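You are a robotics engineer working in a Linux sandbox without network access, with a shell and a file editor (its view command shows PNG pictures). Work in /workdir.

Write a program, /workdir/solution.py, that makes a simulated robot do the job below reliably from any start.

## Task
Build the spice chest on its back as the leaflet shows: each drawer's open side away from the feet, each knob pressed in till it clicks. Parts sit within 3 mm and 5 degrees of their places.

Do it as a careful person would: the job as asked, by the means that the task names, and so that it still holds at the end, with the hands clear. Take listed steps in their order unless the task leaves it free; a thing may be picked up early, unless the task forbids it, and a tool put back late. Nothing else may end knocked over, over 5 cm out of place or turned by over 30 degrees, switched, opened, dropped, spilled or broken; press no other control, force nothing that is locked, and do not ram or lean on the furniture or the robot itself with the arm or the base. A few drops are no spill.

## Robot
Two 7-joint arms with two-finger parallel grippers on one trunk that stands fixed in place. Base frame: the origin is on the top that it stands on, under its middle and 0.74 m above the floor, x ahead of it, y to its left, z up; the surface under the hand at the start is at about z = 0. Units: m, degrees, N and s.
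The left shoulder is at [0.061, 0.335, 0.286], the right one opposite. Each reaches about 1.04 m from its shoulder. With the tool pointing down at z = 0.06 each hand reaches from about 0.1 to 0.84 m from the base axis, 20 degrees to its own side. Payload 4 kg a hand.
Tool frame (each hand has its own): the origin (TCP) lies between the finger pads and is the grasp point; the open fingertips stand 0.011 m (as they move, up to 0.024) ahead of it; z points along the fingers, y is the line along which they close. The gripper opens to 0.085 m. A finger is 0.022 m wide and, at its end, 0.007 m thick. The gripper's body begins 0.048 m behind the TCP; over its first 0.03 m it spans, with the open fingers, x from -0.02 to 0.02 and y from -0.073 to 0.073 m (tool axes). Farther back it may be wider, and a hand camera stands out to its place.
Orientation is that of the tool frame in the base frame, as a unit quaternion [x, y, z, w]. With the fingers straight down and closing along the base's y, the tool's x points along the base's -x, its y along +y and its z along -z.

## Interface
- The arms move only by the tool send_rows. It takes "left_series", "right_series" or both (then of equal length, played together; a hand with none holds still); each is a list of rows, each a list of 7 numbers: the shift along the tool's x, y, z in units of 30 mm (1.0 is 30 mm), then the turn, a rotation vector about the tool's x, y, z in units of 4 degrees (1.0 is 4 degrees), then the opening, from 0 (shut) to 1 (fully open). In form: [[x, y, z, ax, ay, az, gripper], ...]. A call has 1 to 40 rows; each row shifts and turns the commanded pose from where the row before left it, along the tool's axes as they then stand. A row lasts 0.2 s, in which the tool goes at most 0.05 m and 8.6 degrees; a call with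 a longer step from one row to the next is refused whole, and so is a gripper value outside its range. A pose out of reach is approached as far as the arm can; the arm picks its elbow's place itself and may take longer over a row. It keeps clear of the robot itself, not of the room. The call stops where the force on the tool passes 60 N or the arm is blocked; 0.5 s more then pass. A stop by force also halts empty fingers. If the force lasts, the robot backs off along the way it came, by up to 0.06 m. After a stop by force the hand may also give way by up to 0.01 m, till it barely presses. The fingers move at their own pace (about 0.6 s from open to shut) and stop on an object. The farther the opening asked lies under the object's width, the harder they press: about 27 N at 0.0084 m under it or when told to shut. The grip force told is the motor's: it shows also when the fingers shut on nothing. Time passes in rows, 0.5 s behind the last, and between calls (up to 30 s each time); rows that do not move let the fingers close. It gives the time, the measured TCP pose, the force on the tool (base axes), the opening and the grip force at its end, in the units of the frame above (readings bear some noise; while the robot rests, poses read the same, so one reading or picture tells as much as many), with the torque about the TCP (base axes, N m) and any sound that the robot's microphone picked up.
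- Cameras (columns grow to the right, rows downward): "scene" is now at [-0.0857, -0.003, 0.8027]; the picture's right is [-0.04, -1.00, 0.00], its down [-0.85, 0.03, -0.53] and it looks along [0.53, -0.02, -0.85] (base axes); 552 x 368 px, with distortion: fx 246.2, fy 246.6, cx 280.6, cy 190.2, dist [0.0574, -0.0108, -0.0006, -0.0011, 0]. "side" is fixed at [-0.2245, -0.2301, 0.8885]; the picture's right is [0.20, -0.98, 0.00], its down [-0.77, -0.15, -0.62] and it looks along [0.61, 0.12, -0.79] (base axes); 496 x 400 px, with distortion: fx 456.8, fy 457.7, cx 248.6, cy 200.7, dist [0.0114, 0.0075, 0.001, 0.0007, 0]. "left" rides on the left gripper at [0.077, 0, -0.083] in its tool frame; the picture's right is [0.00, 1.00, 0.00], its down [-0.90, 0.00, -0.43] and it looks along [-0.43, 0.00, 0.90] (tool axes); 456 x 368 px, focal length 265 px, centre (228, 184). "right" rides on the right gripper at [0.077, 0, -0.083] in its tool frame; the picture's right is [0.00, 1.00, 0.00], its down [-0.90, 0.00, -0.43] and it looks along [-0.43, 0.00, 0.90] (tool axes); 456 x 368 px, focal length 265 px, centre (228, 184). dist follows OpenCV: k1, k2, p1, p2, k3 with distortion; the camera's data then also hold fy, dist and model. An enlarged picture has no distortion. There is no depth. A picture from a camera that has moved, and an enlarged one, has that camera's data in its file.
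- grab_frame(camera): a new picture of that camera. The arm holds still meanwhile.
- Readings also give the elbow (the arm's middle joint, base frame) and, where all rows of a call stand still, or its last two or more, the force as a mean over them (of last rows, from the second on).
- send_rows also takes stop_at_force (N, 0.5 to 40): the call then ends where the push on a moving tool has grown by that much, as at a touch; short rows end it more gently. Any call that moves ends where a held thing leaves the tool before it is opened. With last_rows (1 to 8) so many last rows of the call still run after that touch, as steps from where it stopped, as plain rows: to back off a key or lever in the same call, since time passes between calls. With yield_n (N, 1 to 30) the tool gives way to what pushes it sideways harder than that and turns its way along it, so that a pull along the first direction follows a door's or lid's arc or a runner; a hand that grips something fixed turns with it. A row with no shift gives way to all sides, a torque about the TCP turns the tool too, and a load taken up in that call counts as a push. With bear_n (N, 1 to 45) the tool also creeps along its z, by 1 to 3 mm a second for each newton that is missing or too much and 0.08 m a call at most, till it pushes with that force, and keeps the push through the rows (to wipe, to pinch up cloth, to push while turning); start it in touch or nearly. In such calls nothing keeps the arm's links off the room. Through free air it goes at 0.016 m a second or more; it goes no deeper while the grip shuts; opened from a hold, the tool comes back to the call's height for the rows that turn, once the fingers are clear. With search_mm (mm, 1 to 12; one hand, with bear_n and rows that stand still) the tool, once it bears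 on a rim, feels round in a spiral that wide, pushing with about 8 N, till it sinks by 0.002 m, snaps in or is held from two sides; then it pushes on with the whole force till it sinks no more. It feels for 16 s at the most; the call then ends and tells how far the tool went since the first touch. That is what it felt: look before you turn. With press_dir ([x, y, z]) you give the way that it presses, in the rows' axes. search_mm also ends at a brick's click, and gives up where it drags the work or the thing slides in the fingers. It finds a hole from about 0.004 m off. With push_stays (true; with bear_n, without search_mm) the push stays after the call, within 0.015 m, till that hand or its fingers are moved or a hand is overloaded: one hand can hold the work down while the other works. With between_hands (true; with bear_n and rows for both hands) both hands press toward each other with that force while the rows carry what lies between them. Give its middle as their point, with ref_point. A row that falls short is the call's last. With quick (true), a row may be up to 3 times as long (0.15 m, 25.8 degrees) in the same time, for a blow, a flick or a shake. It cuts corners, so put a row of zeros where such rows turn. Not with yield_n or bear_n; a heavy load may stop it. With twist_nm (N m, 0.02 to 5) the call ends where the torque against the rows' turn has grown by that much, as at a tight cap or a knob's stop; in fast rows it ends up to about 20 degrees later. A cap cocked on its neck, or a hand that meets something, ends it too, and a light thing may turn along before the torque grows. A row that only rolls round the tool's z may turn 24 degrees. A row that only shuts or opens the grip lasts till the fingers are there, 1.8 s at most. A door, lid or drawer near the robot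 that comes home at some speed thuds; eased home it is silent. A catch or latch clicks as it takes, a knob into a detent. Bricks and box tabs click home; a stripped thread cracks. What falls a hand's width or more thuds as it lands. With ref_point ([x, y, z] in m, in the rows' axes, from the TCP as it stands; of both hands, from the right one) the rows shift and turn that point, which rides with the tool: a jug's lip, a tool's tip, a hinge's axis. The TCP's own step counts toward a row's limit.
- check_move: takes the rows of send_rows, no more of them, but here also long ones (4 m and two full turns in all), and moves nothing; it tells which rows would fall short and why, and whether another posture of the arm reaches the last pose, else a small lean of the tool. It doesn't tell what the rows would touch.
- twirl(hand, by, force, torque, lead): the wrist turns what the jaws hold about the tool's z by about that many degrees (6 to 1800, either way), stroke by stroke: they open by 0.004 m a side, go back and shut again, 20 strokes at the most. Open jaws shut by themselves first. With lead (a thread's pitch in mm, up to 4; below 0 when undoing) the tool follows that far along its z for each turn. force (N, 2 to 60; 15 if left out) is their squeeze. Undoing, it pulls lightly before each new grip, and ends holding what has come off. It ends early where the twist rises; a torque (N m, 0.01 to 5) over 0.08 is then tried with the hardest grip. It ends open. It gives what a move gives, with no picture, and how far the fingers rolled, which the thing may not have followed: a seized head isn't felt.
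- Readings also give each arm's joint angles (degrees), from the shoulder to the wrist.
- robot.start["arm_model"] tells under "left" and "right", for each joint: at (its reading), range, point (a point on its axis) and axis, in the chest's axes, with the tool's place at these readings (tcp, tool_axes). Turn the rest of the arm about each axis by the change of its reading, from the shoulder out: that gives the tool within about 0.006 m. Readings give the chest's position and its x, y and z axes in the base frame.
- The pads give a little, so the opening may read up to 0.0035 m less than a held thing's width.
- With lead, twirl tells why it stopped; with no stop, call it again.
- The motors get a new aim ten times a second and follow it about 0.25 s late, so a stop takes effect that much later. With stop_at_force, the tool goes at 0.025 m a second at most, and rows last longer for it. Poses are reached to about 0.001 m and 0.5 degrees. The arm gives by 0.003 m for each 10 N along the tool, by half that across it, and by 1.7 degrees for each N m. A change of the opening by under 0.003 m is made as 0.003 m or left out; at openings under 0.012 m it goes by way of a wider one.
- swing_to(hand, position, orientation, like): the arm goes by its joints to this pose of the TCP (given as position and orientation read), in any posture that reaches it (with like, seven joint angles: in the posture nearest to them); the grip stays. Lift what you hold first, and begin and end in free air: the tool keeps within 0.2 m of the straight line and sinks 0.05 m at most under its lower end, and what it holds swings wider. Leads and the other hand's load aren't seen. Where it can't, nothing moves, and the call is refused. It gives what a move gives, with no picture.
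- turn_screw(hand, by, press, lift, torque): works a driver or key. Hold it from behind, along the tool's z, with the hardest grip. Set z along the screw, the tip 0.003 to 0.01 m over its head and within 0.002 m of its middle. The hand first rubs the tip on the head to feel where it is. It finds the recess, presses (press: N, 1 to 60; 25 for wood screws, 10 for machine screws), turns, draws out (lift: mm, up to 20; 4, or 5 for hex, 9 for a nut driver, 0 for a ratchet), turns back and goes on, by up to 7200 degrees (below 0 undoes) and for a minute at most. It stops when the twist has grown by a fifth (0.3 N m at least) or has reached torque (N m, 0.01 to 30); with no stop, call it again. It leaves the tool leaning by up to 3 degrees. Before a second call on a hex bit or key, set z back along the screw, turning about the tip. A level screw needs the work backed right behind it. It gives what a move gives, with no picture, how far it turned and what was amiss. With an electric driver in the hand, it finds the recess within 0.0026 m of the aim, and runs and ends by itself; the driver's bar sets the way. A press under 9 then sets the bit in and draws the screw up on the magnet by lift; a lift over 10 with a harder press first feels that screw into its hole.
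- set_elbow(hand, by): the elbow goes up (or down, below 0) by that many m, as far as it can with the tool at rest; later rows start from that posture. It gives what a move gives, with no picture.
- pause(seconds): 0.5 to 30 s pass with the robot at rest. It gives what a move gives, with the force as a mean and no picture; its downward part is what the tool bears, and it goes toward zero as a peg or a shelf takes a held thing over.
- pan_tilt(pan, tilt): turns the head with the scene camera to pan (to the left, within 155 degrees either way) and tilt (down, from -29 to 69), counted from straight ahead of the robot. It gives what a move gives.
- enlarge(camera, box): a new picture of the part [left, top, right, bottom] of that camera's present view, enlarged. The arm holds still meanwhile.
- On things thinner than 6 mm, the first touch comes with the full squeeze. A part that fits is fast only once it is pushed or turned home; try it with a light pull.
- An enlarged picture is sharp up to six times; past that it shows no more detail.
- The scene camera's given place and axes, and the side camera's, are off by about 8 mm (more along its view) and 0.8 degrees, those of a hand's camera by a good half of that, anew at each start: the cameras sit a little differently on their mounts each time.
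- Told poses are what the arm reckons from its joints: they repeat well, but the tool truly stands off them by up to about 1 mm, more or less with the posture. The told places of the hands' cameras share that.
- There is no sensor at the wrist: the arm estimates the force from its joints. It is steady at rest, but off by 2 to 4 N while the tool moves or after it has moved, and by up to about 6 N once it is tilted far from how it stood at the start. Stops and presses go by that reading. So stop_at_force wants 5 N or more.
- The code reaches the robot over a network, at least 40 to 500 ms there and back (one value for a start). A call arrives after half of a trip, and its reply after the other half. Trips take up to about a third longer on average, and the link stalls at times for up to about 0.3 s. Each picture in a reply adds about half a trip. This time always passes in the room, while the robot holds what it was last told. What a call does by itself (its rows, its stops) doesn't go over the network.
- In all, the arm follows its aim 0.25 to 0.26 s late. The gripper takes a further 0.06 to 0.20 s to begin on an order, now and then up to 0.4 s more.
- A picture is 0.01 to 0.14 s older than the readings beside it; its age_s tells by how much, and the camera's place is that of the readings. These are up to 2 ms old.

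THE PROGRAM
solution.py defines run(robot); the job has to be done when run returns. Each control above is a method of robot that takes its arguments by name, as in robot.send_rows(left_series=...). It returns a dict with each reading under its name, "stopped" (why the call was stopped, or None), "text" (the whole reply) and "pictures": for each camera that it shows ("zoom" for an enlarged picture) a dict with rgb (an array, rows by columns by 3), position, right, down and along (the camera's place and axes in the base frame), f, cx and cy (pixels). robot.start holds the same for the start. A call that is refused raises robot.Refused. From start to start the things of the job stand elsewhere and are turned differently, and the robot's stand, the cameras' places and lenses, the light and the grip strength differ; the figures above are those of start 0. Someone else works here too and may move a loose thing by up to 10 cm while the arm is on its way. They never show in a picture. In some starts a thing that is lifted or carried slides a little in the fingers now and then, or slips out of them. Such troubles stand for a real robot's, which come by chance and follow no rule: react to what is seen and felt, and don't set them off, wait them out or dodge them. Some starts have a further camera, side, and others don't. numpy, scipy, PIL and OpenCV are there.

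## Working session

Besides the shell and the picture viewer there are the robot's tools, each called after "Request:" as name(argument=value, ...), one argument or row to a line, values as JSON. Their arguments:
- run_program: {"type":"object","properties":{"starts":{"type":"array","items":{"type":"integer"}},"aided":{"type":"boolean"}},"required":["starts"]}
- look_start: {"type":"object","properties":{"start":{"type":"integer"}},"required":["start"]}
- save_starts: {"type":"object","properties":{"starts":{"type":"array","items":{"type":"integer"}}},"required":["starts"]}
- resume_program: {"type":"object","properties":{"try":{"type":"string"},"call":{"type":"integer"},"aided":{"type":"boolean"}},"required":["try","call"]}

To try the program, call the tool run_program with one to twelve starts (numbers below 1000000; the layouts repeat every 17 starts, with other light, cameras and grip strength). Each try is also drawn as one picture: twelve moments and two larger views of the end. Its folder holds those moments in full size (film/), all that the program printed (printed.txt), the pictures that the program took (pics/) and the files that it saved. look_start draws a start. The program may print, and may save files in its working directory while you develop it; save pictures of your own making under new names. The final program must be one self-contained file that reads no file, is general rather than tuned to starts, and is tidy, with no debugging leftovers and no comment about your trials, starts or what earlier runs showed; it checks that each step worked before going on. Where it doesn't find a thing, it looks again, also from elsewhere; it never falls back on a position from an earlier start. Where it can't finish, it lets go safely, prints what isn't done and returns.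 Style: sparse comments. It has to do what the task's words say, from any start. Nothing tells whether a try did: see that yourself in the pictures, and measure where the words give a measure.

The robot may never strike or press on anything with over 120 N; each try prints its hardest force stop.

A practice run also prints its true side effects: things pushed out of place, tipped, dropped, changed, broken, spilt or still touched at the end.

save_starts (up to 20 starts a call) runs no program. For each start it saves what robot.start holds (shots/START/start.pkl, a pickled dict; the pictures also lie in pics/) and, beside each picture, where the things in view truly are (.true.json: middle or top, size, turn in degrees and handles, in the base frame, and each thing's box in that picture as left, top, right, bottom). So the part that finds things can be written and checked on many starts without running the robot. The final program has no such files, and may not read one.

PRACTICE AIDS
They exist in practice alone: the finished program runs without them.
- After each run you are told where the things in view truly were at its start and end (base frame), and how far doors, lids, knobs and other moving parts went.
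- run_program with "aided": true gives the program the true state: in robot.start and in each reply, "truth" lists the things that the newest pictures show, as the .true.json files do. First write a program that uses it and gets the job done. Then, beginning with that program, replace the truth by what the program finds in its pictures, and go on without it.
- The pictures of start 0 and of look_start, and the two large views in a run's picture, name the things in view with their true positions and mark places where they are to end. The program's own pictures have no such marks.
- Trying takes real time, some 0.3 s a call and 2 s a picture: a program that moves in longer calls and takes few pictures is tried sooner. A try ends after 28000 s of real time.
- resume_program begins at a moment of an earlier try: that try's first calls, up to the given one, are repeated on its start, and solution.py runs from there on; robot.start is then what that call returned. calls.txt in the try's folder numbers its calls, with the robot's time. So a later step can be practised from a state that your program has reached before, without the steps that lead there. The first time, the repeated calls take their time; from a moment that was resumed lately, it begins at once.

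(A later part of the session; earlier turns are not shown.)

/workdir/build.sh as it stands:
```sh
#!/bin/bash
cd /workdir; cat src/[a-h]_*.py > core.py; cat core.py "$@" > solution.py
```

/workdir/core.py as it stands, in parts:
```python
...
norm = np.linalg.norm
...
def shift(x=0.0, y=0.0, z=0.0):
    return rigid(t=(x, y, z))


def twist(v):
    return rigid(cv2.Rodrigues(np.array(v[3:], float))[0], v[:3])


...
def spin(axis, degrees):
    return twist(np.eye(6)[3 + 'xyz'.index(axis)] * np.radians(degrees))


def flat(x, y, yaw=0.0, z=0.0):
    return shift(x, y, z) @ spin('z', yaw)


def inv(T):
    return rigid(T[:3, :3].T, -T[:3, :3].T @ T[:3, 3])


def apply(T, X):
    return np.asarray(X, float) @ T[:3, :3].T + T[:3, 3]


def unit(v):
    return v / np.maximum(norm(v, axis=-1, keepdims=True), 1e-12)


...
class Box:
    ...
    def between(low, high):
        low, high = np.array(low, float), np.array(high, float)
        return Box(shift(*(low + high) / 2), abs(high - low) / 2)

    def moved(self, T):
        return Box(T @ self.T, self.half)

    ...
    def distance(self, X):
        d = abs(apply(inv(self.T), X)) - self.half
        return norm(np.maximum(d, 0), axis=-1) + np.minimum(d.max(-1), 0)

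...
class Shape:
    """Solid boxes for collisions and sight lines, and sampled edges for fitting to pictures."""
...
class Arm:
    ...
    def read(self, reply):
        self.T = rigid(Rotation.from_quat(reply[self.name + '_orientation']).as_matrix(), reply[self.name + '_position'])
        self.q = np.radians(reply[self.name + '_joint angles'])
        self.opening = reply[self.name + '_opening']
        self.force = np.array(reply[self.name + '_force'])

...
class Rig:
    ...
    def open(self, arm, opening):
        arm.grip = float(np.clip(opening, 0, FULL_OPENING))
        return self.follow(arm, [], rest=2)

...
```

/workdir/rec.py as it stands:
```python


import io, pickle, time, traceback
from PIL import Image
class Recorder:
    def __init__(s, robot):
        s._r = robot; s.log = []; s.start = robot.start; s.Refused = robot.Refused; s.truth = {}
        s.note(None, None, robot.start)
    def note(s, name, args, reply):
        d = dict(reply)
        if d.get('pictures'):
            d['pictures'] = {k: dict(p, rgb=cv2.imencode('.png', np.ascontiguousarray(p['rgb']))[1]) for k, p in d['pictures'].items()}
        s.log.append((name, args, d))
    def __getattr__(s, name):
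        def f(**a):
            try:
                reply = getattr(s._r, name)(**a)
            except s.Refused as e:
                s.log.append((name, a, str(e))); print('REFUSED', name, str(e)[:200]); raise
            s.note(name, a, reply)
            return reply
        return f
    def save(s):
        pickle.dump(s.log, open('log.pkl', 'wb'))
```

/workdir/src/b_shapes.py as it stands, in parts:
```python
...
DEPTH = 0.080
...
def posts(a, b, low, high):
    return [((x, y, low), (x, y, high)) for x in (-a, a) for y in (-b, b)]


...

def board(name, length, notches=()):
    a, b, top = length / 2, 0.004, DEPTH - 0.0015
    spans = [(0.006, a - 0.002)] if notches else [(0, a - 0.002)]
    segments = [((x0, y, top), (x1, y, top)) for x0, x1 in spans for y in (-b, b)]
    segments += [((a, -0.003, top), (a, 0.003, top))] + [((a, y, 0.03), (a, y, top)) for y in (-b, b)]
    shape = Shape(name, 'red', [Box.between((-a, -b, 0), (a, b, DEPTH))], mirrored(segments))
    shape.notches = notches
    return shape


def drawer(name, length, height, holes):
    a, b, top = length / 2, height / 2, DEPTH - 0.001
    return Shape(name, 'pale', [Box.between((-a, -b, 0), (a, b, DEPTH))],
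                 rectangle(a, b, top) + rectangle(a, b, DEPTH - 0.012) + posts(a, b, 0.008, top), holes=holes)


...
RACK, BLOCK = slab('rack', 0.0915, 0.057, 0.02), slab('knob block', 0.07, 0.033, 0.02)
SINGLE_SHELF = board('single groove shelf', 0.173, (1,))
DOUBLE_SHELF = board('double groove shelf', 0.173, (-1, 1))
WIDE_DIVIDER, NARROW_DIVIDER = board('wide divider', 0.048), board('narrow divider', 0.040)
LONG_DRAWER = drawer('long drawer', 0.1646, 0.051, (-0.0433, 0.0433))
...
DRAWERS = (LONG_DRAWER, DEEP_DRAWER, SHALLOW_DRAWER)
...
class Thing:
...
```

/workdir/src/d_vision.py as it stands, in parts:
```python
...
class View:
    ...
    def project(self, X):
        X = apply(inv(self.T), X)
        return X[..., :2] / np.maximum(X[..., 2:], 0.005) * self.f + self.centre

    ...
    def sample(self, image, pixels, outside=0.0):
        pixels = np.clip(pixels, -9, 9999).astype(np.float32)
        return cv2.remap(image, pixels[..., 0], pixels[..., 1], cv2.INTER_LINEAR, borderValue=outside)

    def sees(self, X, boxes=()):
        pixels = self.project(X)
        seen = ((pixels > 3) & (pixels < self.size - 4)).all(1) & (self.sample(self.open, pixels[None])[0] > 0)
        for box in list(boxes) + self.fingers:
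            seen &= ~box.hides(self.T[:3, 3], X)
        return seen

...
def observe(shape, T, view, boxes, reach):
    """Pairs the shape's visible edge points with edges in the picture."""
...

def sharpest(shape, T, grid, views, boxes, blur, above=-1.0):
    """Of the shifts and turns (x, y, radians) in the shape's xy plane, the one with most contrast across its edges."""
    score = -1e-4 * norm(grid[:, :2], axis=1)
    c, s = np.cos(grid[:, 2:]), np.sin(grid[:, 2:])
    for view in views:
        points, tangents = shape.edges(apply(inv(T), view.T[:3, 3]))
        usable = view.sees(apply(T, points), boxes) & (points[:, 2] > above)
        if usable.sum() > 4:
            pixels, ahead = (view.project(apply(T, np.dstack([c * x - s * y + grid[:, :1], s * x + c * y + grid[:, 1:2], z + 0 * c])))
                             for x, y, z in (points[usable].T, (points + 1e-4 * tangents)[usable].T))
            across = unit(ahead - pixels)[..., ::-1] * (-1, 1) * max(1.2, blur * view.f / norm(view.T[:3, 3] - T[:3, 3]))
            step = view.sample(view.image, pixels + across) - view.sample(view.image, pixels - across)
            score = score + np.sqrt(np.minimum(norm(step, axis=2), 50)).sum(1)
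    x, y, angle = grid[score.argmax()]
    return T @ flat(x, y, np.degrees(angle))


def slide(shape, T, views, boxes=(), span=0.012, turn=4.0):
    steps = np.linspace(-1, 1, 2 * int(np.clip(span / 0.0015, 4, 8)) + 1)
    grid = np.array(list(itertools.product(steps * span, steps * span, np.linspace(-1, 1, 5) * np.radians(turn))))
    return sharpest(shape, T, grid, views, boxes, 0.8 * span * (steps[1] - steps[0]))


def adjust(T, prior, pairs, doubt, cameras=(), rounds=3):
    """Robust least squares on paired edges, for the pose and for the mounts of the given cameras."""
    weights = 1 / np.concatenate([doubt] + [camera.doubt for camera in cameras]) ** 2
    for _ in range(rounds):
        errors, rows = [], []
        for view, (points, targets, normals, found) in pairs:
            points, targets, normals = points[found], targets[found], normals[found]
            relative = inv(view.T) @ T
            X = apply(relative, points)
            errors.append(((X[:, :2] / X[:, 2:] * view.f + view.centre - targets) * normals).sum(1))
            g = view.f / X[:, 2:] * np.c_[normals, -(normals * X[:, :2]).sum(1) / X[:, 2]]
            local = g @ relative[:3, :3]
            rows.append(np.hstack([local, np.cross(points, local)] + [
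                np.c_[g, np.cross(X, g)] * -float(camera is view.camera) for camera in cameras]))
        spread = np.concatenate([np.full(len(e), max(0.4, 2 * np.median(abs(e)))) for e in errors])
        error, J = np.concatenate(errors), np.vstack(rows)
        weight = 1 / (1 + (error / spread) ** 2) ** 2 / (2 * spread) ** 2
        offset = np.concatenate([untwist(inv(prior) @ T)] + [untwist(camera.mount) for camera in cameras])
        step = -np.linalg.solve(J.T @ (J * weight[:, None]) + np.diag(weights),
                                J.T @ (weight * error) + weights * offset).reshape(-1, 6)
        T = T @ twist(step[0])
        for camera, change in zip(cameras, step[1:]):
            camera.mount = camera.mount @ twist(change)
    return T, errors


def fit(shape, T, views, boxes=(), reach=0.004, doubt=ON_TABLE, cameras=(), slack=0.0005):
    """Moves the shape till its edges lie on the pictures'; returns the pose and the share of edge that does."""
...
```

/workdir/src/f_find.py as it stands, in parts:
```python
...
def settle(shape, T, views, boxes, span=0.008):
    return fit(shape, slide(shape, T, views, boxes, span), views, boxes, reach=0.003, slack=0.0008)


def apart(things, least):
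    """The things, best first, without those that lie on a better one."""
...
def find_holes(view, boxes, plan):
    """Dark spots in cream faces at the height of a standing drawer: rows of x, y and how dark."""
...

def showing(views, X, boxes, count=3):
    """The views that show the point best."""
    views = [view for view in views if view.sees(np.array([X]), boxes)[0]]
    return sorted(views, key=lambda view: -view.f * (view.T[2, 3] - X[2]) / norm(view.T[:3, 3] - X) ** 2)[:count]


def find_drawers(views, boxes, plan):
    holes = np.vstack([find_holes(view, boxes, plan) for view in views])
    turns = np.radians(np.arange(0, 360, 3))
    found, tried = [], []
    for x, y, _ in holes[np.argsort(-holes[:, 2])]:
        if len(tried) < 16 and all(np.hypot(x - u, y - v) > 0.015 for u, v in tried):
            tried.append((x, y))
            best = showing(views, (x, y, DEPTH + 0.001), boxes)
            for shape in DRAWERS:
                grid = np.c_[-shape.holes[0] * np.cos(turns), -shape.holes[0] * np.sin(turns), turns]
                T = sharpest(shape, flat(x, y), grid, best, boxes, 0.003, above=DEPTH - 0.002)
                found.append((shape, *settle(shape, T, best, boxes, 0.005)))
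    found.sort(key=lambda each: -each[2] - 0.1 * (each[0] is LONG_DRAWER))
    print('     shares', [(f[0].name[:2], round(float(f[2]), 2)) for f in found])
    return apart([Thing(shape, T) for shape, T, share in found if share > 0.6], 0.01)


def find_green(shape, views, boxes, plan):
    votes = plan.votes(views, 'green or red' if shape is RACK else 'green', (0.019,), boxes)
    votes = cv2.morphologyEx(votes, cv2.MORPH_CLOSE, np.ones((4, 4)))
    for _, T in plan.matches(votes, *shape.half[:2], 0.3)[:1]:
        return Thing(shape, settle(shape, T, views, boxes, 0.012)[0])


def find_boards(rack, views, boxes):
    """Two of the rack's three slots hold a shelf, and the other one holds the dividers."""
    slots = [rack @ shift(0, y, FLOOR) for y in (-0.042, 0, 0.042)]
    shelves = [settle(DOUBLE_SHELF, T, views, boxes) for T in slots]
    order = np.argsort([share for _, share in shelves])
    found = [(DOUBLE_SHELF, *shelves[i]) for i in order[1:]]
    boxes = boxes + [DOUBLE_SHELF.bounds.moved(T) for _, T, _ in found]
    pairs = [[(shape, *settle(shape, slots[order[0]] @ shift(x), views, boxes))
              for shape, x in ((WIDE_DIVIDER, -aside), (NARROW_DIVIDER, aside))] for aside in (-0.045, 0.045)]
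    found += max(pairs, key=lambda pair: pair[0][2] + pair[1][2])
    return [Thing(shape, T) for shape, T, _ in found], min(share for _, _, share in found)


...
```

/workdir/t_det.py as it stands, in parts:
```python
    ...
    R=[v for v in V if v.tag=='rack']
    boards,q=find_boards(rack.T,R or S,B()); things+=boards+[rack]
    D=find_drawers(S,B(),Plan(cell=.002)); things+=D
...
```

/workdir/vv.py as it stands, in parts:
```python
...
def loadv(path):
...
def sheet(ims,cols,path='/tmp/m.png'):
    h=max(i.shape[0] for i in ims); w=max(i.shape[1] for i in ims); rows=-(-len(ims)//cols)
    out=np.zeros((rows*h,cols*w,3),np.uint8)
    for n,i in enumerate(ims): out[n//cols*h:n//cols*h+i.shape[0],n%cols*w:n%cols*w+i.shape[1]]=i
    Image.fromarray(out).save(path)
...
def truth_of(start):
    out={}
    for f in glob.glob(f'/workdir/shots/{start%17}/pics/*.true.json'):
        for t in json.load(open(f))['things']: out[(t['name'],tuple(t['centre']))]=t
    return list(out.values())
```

```bash
cd /workdir && cat > /tmp/r.py <<'E'
import sys; sys.path.insert(0,'/workdir')
from vv import *
ims=[]
for run in ['008_start3','008_start12']:
    d,c,V=loadv('/workdir/runs/'+run); truth=d.get('truth') or truth_of(int(run.split('start')[1]))
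    t=[t for t in truth if 'single' in t['name']][0]
    for v in V:
        if v.tag=='rack':
            for x in (0.0865,0,-0.0865):
                p=v.project(apply(flat(*t['centre'][:2],t['yaw'],0.006),(x,0,0.08))).astype(int)
                ims.append(cv2.resize(v.rgb[p[1]-20:p[1]+20,p[0]-28:p[0]+28],None,fx=8,fy=8,interpolation=cv2.INTER_CUBIC))
sheet(ims,3)
E
python /tmp/r.py; ls runs/00[3-6]*/pics | head -120 | tr '\n' ' '
```

```text
runs/003_start7/pics: 000_left.json 000_left.png 000_right.json 000_right.png 000_scene.json 000_scene.png 000_side.json 000_side.png 005_left.json 005_left.png 006_zoom.json 006_zoom.png 007_zoom.json 007_zoom.png 008_zoom.json 008_zoom.png 009_zoom.json 009_zoom.png 012_left.json 012_left.png 013_zoom.json 013_zoom.png 015_left.json 015_left.png 016_zoom.json 016_zoom.png 019_zoom.json 019_zoom.png 021_left.json 021_left.png 022_zoom.json 022_zoom.png 026_right.json 026_right.png 027_zoom.json 027_zoom.png  runs/004_start7/pics: 000_left.json 000_left.png 000_right.json 000_right.png 000_scene.json 000_scene.png 000_side.json 000_side.png 004_zoom.json 004_zoom.png 006_zoom.json 006_zoom.png 009_zoom.json 009_zoom.png 011_zoom.json 011_zoom.png 014_zoom.json 014_zoom.png 016_zoom.json 016_zoom.png 019_zoom.json 019_zoom.png 021_zoom.json 021_zoom.png 024_zoom.json 024_zoom.png 026_zoom.json 026_zoom.png 029_zoom.json 029_zoom.png 030_zoom.json 030_zoom.png 031_zoom.json 031_zoom.png 032_zoom.json 032_zoom.png 033_zoom.json 033_zoom.png 034_zoom.json 034_zoom.png 035_zoom.json 035_zoom.png 038_left.json 038_left.png 039_zoom.json 039_zoom.png 040_zoom.json 040_zoom.png 043_left.json 043_left.png 044_zoom.json 044_zoom.png 047_zoom.json 047_zoom.png 050_zoom.json 050_zoom.png 054_zoom.json 054_zoom.png 056_zoom.json 056_zoom.png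 060_zoom.json 060_zoom.png 064_zoom.json 064_zoom.png 069_right.json 069_right.png 072_right.json 072_right.png 075_right.json 075_right.png 079_right.json 079_right.png  runs/005_start7/pics: 000_left.json 000_left.png 000_right.json 000_right.png 000_scene.json 000_scene.png 000_side.json 
```

View /tmp/m.png

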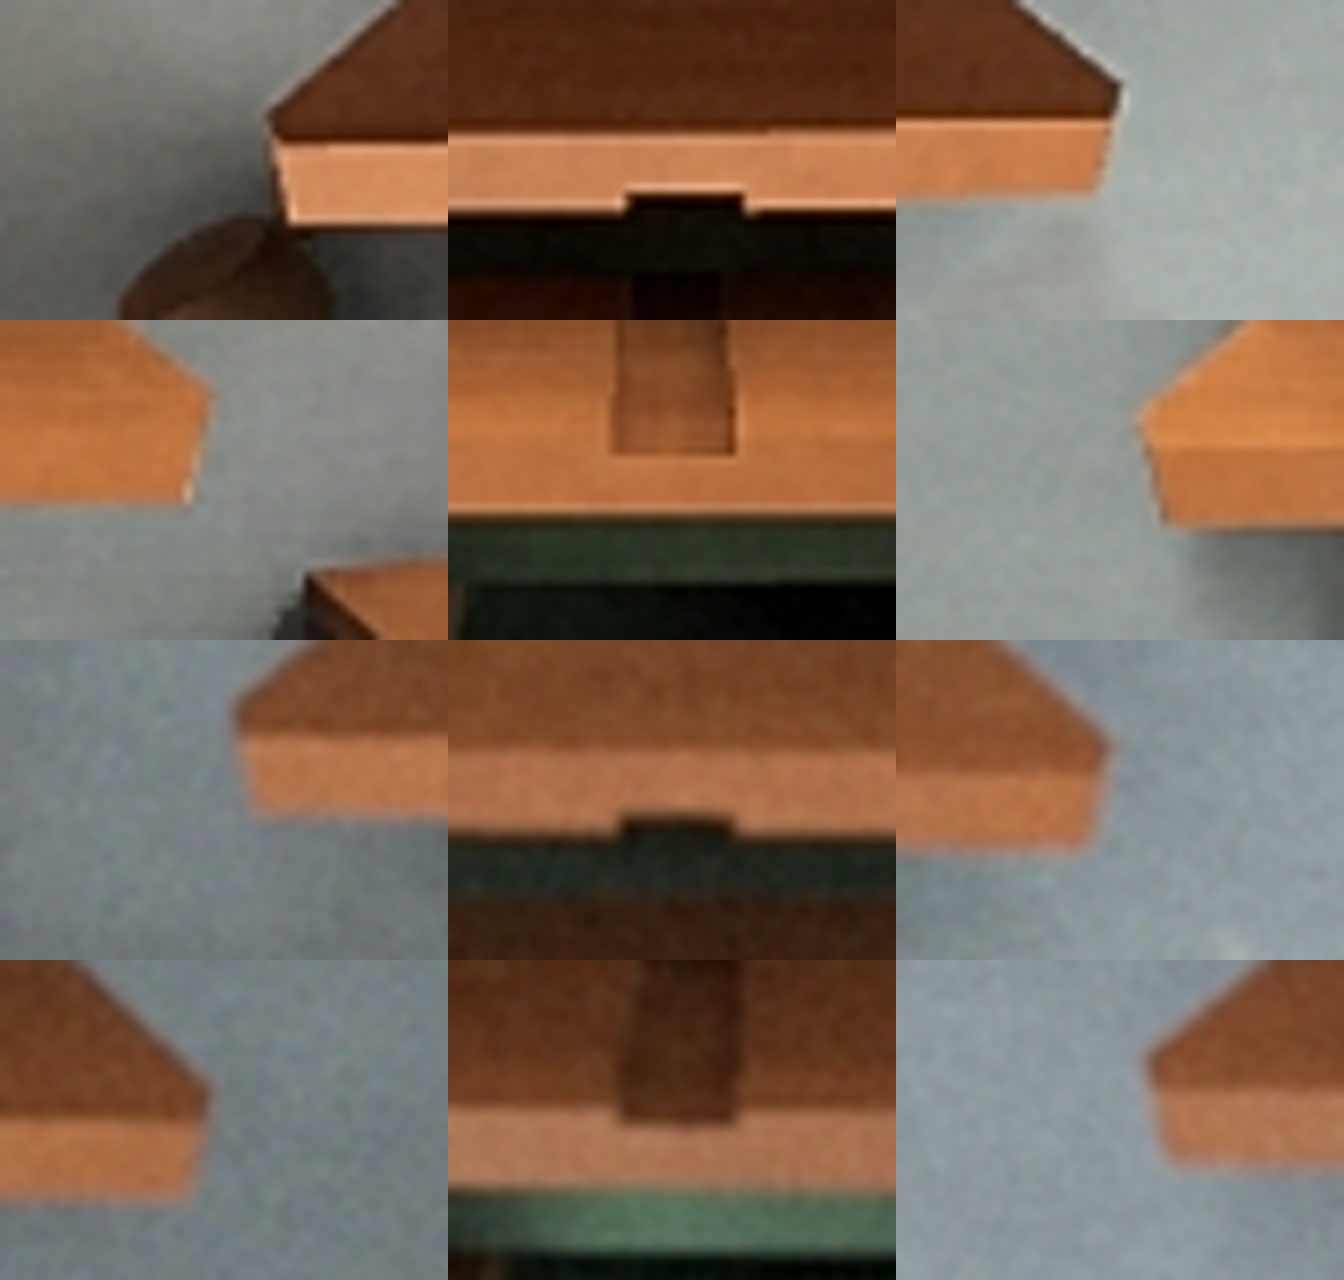

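```bash
cd /workdir && cat > /tmp/r.py <<'E'
import sys; sys.path.insert(0,'/workdir')
from vv import *
from scipy.optimize import least_squares
np.set_printoptions(suppress=True,linewidth=170,precision=2)
# edges as lines; residuals against params
def segs(P,L,eye,notch):
    c,cx,h,dL,db,dz=P/1000
    a,b,top=L/2+dL,.004+db,.08+dz
    out=[]
    spans=[(.007,a-.003),(-a+.003,-.007)] if notch else [(-a+.003,a-.003)]
    for s in (-1,1):
        ey=s*eye[1]-b; ez=eye[2]-top
        for x0,x1 in spans:
            if ey>0 or -ey/ez>0.75: out.append(((x0,s*(b-c),top),(x1,s*(b-c),top)))
            elif -ey/ez<0.35: out.append(((x0,s*b,top-h),(x1,s*b,top-h)))
        out.append(((s*(a-cx),-.002,top),(s*(a-cx),.002,top)))
        sy=np.sign(eye[1])
        if abs(eye[1])/ez>.15: out.append(((s*a,sy*b,.03),(s*a,sy*b,top-.004)))
    return np.array(out)
data=[]
P0=np.array([1,0.5,2,0,0,0.])
for run in ['007_start0','007_start2','008_start1','008_start3','008_start11','008_start12','008_start14']:
    d,c,V=loadv('/workdir/runs/'+run); truth=d.get('truth') or truth_of(int(run.split('start')[1]))
    R=[v for v in V if v.tag=='rack']
    B=[t for t in truth if any(k in t['name'] for k in ('groove','divider'))]
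    for t in B:
        others=[Box(flat(*o['centre'][:2],o['yaw'],0.046),np.array(o['size'])/2) for o in B if o is not t]
        for v in R:
            T=flat(*t['centre'][:2],t['yaw'],0.006); L=t['size'][0]; n='groove' in t['name']
            eye=apply(inv(T),v.T[:3,3])
            S=Shape('b','red',[Box.between((-L/2+.002,-.002,0),(L/2-.002,.002,.07))],segs(P0,L,eye,n),step=.001)
            T,q=fit(S,slide(S,T,[v],others,.004,1),[v],others,.002,doubt=(.01,.01,.0005,.02,.002,.1),slack=.0004)
            if q>.75:
                o=observe(S,T,v,others,.0008); idx=[int(np.argmin(norm(S.points-p,axis=1))) for p in o[0][o[3]]]
                sg=segs(P0,L,eye,n); own=[]
                for p in o[0][o[3]]:
                    dd=[norm(np.cross(p-a,unit(b-a)))+ (0 if 0<=np.dot(p-a,b-a)/np.dot(b-a,b-a)<=1 else 1) for a,b in sg]; k=int(np.argmin(dd)); a,b=sg[k]
                    own.append((k,np.dot(p-a,b-a)/np.dot(b-a,b-a)))
                data.append((t['name'][:4],v,T,L,n,eye,np.array(own),o[1][o[3]],o[2][o[3]]))
for kind in ('sing','doub','wide','narr'):
    D=[x for x in data if x[0]==kind]
    def res(z):
        out=[z[5:6]*3]
        for i,(nm,v,T,L,n,eye,own,tg,nr) in enumerate(D):
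            sg=segs(z[:6],L,eye,n); k=own[:,0].astype(int); X=sg[k,0]+own[:,1:]*(sg[k,1]-sg[k,0])
            w=z[6+5*i:11+5*i]; TT=T@twist([w[0]/1000,w[1]/1000,w[2]/1000,w[3]/100,0,w[4]/100])
            out+=[((v.project(apply(TT,X))-tg)*nr).sum(1),w[2:4]*3]
        return np.concatenate(out)
    r=least_squares(res,np.r_[P0,np.zeros(5*len(D))],loss='cauchy',f_scale=.3,max_nfev=25)
    print(kind,len(D),'c,cx,h,dL,db,dz',r.x[:6],np.median(abs(r.fun)))
E
python /tmp/r.py
```

```text
sing 14 c,cx,h,dL,db,dz [ 1.43  1.05  2.   -0.64 -2.89  0.  ] 0.06458745738210353
doub 9 c,cx,h,dL,db,dz [ 1.14  1.5  -4.94 -0.23 -0.82 -0.  ] 0.06868727666676723
wide 12 c,cx,h,dL,db,dz [  1.27   0.93 -31.82  -0.05  -3.3    0.  ] 0.06806000884312702
narr 11 c,cx,h,dL,db,dz [ 1.08  0.96  0.79  0.02 -0.24 -0.  ] 0.08302908794275675
```

```bash
cd /workdir && python - <<'E'
import re
p='src/b_shapes.py'; s=open(p).read()
i=s.index("def board(name"); j=s.index("def drawer(name")
s=s[:i]+'''class Board(Shape):
    """A board's rim is bevelled, so the line that shows depends on where it is seen from."""
    BEVEL = (0.001, 0.0023)

    def __init__(self, name, length, grooves=0):
        a, b = length / 2, 0.004
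        super().__init__(name, 'red', [Box.between((-a, -b, 0), (a, b, DEPTH))], posts(a, b, 0.002, DEPTH - 0.002))
        self.grooves = grooves

    def edges(self, eye):
        points, tangents = ([each] for each in super().edges(eye))
        inset, drop = self.BEVEL
        for out, along in ((0, 1), (1, 0)):
            places = np.linspace(-1, 1, 60 if self.grooves and out else 12) * (self.half[along] - 0.002)
            places = places[abs(places) > 0.006 * bool(self.grooves and out)]
            for side in (-1, 1):
                top, bottom = (side * eye[out] - self.half[out]) / np.maximum(eye[2] - np.array([DEPTH, 0]), 1e-3)
                lines = [(0, DEPTH - drop) if -inset / drop < top < 0 else (inset, DEPTH)]
                lines += [(0, drop) if bottom < inset / drop else (inset, 0)] * bool(bottom > 0.05)
                for back, z in lines:
                    X = np.full((len(places), 3), float(z))
                    X[:, out], X[:, along] = side * (self.half[out] - back), places
                    points.append(X)
                    tangents.append(np.tile(np.eye(3)[along], (len(X), 1)))
        return np.concatenate(points), np.concatenate(tangents)


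'''+s[j:]
s=s.replace("""SINGLE_SHELF = board('single groove shelf', 0.173, (1,))
DOUBLE_SHELF = board('double groove shelf', 0.173, (-1, 1))
WIDE_DIVIDER, NARROW_DIVIDER = board('wide divider', 0.048), board('narrow divider', 0.040)""","""SINGLE_SHELF, DOUBLE_SHELF = Board('single groove shelf', 0.173, 1), Board('double groove shelf', 0.173, 2)
WIDE_DIVIDER, NARROW_DIVIDER = Board('wide divider', 0.048), Board('narrow divider', 0.040)""")
open(p,'w').write(s)

p='src/d_vision.py'; s=open(p).read()
i=s.index("def sharpest("); j=s.index("def adjust(")
s=s[:i]+'''def sharpest(shape, poses, views, boxes, blur, above=-1.0):
    """The pose with most contrast across the shape's edges; the middle one of the poses tells which edges show."""
    T = poses[len(poses) // 2]
    score = -1e-4 * norm(poses[:, :3, 3] - T[:3, 3], axis=1)
    for view in views:
        points, tangents = shape.edges(apply(inv(T), view.T[:3, 3]))
        usable = view.sees(apply(T, points), boxes) & (points[:, 2] > above)
        if usable.sum() > 4:
            pixels, ahead = (view.project(X[usable] @ poses[:, :3, :3].swapaxes(1, 2) + poses[:, None, :3, 3])
                             for X in (points, points + 1e-4 * tangents))
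            across = unit(ahead - pixels)[..., ::-1] * (-1, 1) * max(1.2, blur * view.f / norm(view.T[:3, 3] - T[:3, 3]))
            step = view.sample(view.image, pixels + across) - view.sample(view.image, pixels - across)
            score = score + np.sqrt(np.minimum(norm(step, axis=2), 50)).sum(1)
    return poses[score.argmax()]


def slide(shape, T, views, boxes=(), span=0.012, turn=4.0):
    steps = np.linspace(-1, 1, 2 * int(np.clip(span / 0.0015, 4, 8)) + 1)
    shifts = np.array([shift(x, y) for x in steps * span for y in steps * span])
    turns = np.array([spin('z', yaw) for yaw in np.linspace(-turn, turn, 5)])
    return sharpest(shape, T @ (shifts[:, None] @ turns).reshape(-1, 4, 4), views, boxes, 0.8 * span * (steps[1] - steps[0]))


'''+s[j:]
open(p,'w').write(s)

p='src/f_find.py'; s=open(p).read()
i=s.index("def showing("); j=s.index("def find_green(")
s=s[:i]+'''def find_drawers(views, boxes, plan):
    """Tries each kind of drawer round each hole, the plainest views first."""
    holes = [(view, x, y) for view in views for x, y, _ in find_holes(view, boxes, plan)]
    holes.sort(key=lambda hole: -hole[0].f * hole[0].T[2, 3] / norm(hole[0].T[:3, 3] - (*hole[1:], DEPTH)) ** 2)
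    found = []
    for view, x, y in holes[:60]:
        if all(share < 0.85 or shape.bounds.moved(T).distance((x, y, 0.04)) > 0 for shape, T, share in found):
            for shape in DRAWERS:
                poses = np.array([flat(x, y, yaw) @ shift(-shape.holes[0]) for yaw in range(0, 360, 3)])
                T = sharpest(shape, poses, [view], boxes, 0.003, above=DEPTH - 0.002)
                T, share = settle(shape, T, [view], boxes, 0.005)
                if share > 0.65 and view.sees(apply(T, shape.points), boxes).mean() > 0.6:
                    found.append((shape, T, share))
    found.sort(key=lambda each: -each[2] - 0.1 * (each[0] is LONG_DRAWER))
    return apart([Thing(shape, T) for shape, T, _ in found], 0.01)


'''+s[j:]
s=s.replace("return [Thing(shape, T) for shape, T, _ in found], min(share for _, _, share in found)","return [Thing(shape, T) for shape, T, _ in found], min(share for _, _, share in found)")
open(p,'w').write(s)
E
./build.sh rec.py tail_collect.py; sed -i 's/boards,q=find_boards(rack.T,R or S,B());/t0_=[t for t in truth if t["name"].startswith("single")][0]; rack.T=settle(RACK,flat(*t0_["centre"][:2],t0_["yaw"]),R or S,B())[0]; boards,q=find_boards(rack.T,R or S,B()+rack.boxes());/' t_det.py; python t_det.py runs/007* runs/008*
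```

```text
runs/007_start0 [[-0.1, -0.02], [-0.09, -0.02], [-0.08, -0.01]]
    6.7 s long d[-1  3]1 shallo[1 0]-0 deep d[-1  2]-0 shallo[0 2]0 deep d[ 2 -1]-1 rack[1 2]0 double[1 0]1 double[0 1]1 wide d[1 1]1 narrow[0 0]-0 knob[2 0] knob[0 1] knob[2 0] knob[ 0 -1] knob[2 1] knob[1 0] boards 0.79 knobs 6
    [('G', []), ('G', [0.4]), ('G', [0.33]), ('plain', [0.01])]
    c0.01(1.00) c0.01(0.99) O0.64(0.99) O0.37(0.97) c0.02(0.93) O0.55(0.99) c0.03(0.99) O0.52(1.00)
runs/007_start2 [[-0.12, -0.07], [-0.08, -0.04], [-0.06, -0.02]]
    5.9 s long d[2 1]-0 deep d[1 1]-0 shallo[0 0]0 shallo[2 1]-1 deep d[-1  1]-0 rack[-1  1]-0 double[0 2]-0 double[0 1]-0 wide d[1 1]-0 narrow[1 1]-0 knob[0 0] knob[0 1] knob[ 0 -1] knob[1 1] knob[0 2] knob[0 1] boards 0.84 knobs 6
    [('G', []), ('G', [0.36]), ('G', [0.32]), ('plain', [0.03])]
    O0.57(1.00) c0.04(0.93) O0.37(0.99) c0.02(0.99) c0.01(0.99) O0.66(0.96) O0.49(0.99) c0.03(0.99) c0.03(0.99) O0.67(0.97)
runs/008_start1 [[-0.17, -0.08], [-0.07, -0.05], [-0.08, -0.03]]
    5.4 s long d[ 1 -1]-0 deep d[ 0 -1]-0 shallo[0 0]-0 shallo[ 1 -1]-0 deep d[ 0 -2]-0 rack[ 2 -1]0 double[ 1 -1]0 double[1 0]0 wide d[1 0]0 narrow[1 0]-0 knob[3 0] knob[1 1] knob[1 1] knob[0 1] knob[ 0 -1] knob[ 3 -2] boards 0.84 knobs 6
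    [('G', []), ('G', [0.4]), ('G', [0.38]), ('plain', [0.01])]
    c0.01(0.99) c0.02(0.99) O0.85(0.96) O0.61(0.99) c0.02(0.99) O0.41(0.98)
runs/008_start11 [[0.05, 0.05], [0.03, 0.04], [-0.09, -0.01]]
    6.1 s long d[1 2]0 deep d[-1  1]0 shallo[0 3]0 shallo[0 0]-1 deep d[-2  0]-1 rack[0 2]0 double[-1  1]1 double[0 1]1 wide d[0 0]1 narrow[0 1]1 knob[-3  1] knob[-2  0] knob[ 0 -3] knob[-3 -3] knob[-1  2] knob[-1 -2] boards 0.82 knobs 6
    [('G', []), ('G', [0.49]), ('G', [0.43]), ('plain', [0.02])]
    O0.48(0.97) c0.01(1.00) c0.02(0.98) O0.55(1.00) O0.59(1.00) c0.02(0.99)
runs/008_start12 [[-0.06, -0.02], [-0.1, -0.05], [-0.02, 0.02]]
    6.7 s long d[2 0]-1 shallo[-1 -2]0 shallo[-2 -2]0 deep d[-1  2]-1 deep d[ 0 -3]-0 rack[-2  0]-1 double[-1  0]-1 double[-1  1]-1 wide d[-1  0]-1 narrow[-2  1]-1 knob[ 2 -2] knob[-1 -2] knob[ 1 -1] knob[3 0] knob[ 1 -1] knob[-2 -2] boards 0.8 knobs 6
    [('G', []), ('G', [0.42]), ('G', [0.37]), ('plain', [0.02])]
    O0.27(0.98) c0.02(0.83) O0.44(0.99) c0.02(0.98) O0.45(0.98) c0.03(0.99) c0.02(0.94) O0.57(0.99) c0.02(0.95) O0.38(0.98)
runs/008_start14 [[-0.08, -0.05], [-0.09, -0.05], [-0.03, -0.04]]
    6.8 s long d[0 0]-0 deep d[3 0]1 deep d[0 0]1 shallo[0 1]-0 shallo[1 1]0 rack[ 1 -1]-0 double[0 0]-0 double[ 0 -1]-0 wide d[ 0 -1]-0 narrow[ 0 -1]-1 knob[ 1 -1] knob[-1  1] knob[ 0 -2] knob[-2  0] knob[ 0 -2] knob[ 0 -1] boards 0.69 knobs 6
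    [('G', []), ('G', [0.62]), ('G', [0.33]), ('plain', [0.02])]
    O0.36(0.78) c0.02(0.99) c0.02(0.93) O0.16(0.48) c0.01(0.91) O0.47(0.95) c0.01(0.87) O0.62(0.99) O0.32(0.95) c0.04(0.99)
runs/008_start3 [[-0.04, 0.03], [-0.04, 0.05], [-0.01, 0.05]]
    8.4 s long d[ 2 -1]1 deep d[0 0]-0 deep d[ 0 -2]1 shallo[-2  0]0 shallo[3 1]0 rack[1 0]1 double[0 0]1 double[1 0]1 wide d[ 1 -1]1 narrow[1 0]0 knob[-2  1] knob[ 0 -1] knob[-4 -2] knob[-2 -4] knob[-1 -4] knob[ 0 -1] boards 0.68 knobs 6
    [('G', []), ('G', [0.59]), ('G', [0.34]), ('plain', [0.03])]
    c0.01(1.00) O1.08(0.89) O0.78(0.94) c0.02(0.93) c0.01(0.91) O0.52(0.91) c0.02(0.99) O0.55(0.95) O0.44(0.99) c0.01(0.97)
runs/008_start4 [[-0.02, 0.02], [0.01, 0.03], [-0.04, 0.01]]
    8.7 s long d[ 0 13]-0 deep d[1 0]0 shallo[0 0]0 shallo[1 1]-1 deep d[1 1]-0 rack[ 1 -1]-0 double[2 1]-1 double[2 0]-1 wide d[3 1]0 narrow[2 0]-1 knob[ 0 -1] knob[4 0] knob[ 2 -1] knob[2 3] knob[ 1 13] knob[4 1] knob[  72 -380] knob[ 357 -409] boards 0.6 knobs 8
    [('G', []), ('G', []), ('G', []), ('plain', [])]
   
runs/008_start6 [[-0.02, 0.07], [-0.02, 0.06], [-0.07, 0.02]]
    8.3 s long d[ 2 -4]1 deep d[-1 -2]1 shallo[2 2]0 deep d[ 1 -1]0 rack[-1 -3]0 double[ 0 -2]-0 double[ 0 -2]-0 wide d[-1 -3]0 narrow[ 0 -2]-0 knob[-4  0] knob[-5  0] knob[-4 -1] knob[ 0 -3] knob[-2 -5] knob[-2 -4] boards 0.62 knobs 6
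    [('G', []), ('plain', []), ('G', []), ('G', [])]
   
runs/008_start8 [[-0.04, 0.05], [-0.05, 0.06], [-0.02, 0.09]]
    8.1 s long d[1 1]0 deep d[0 1]0 deep d[0 1]-0 shallo[ 0 -1]-1 shallo[-1  1]0 rack[-1  0]-0 double[-1  0]-0 double[-1  0]-0 wide d[0 0]-0 narrow[-1  1]-0 knob[0 2] knob[0 2] knob[0 0] knob[-1  0] knob[0 1] knob[-1  0] boards 0.6 knobs 6
    [('G', []), ('G', []), ('G', []), ('plain', [])]
   
```

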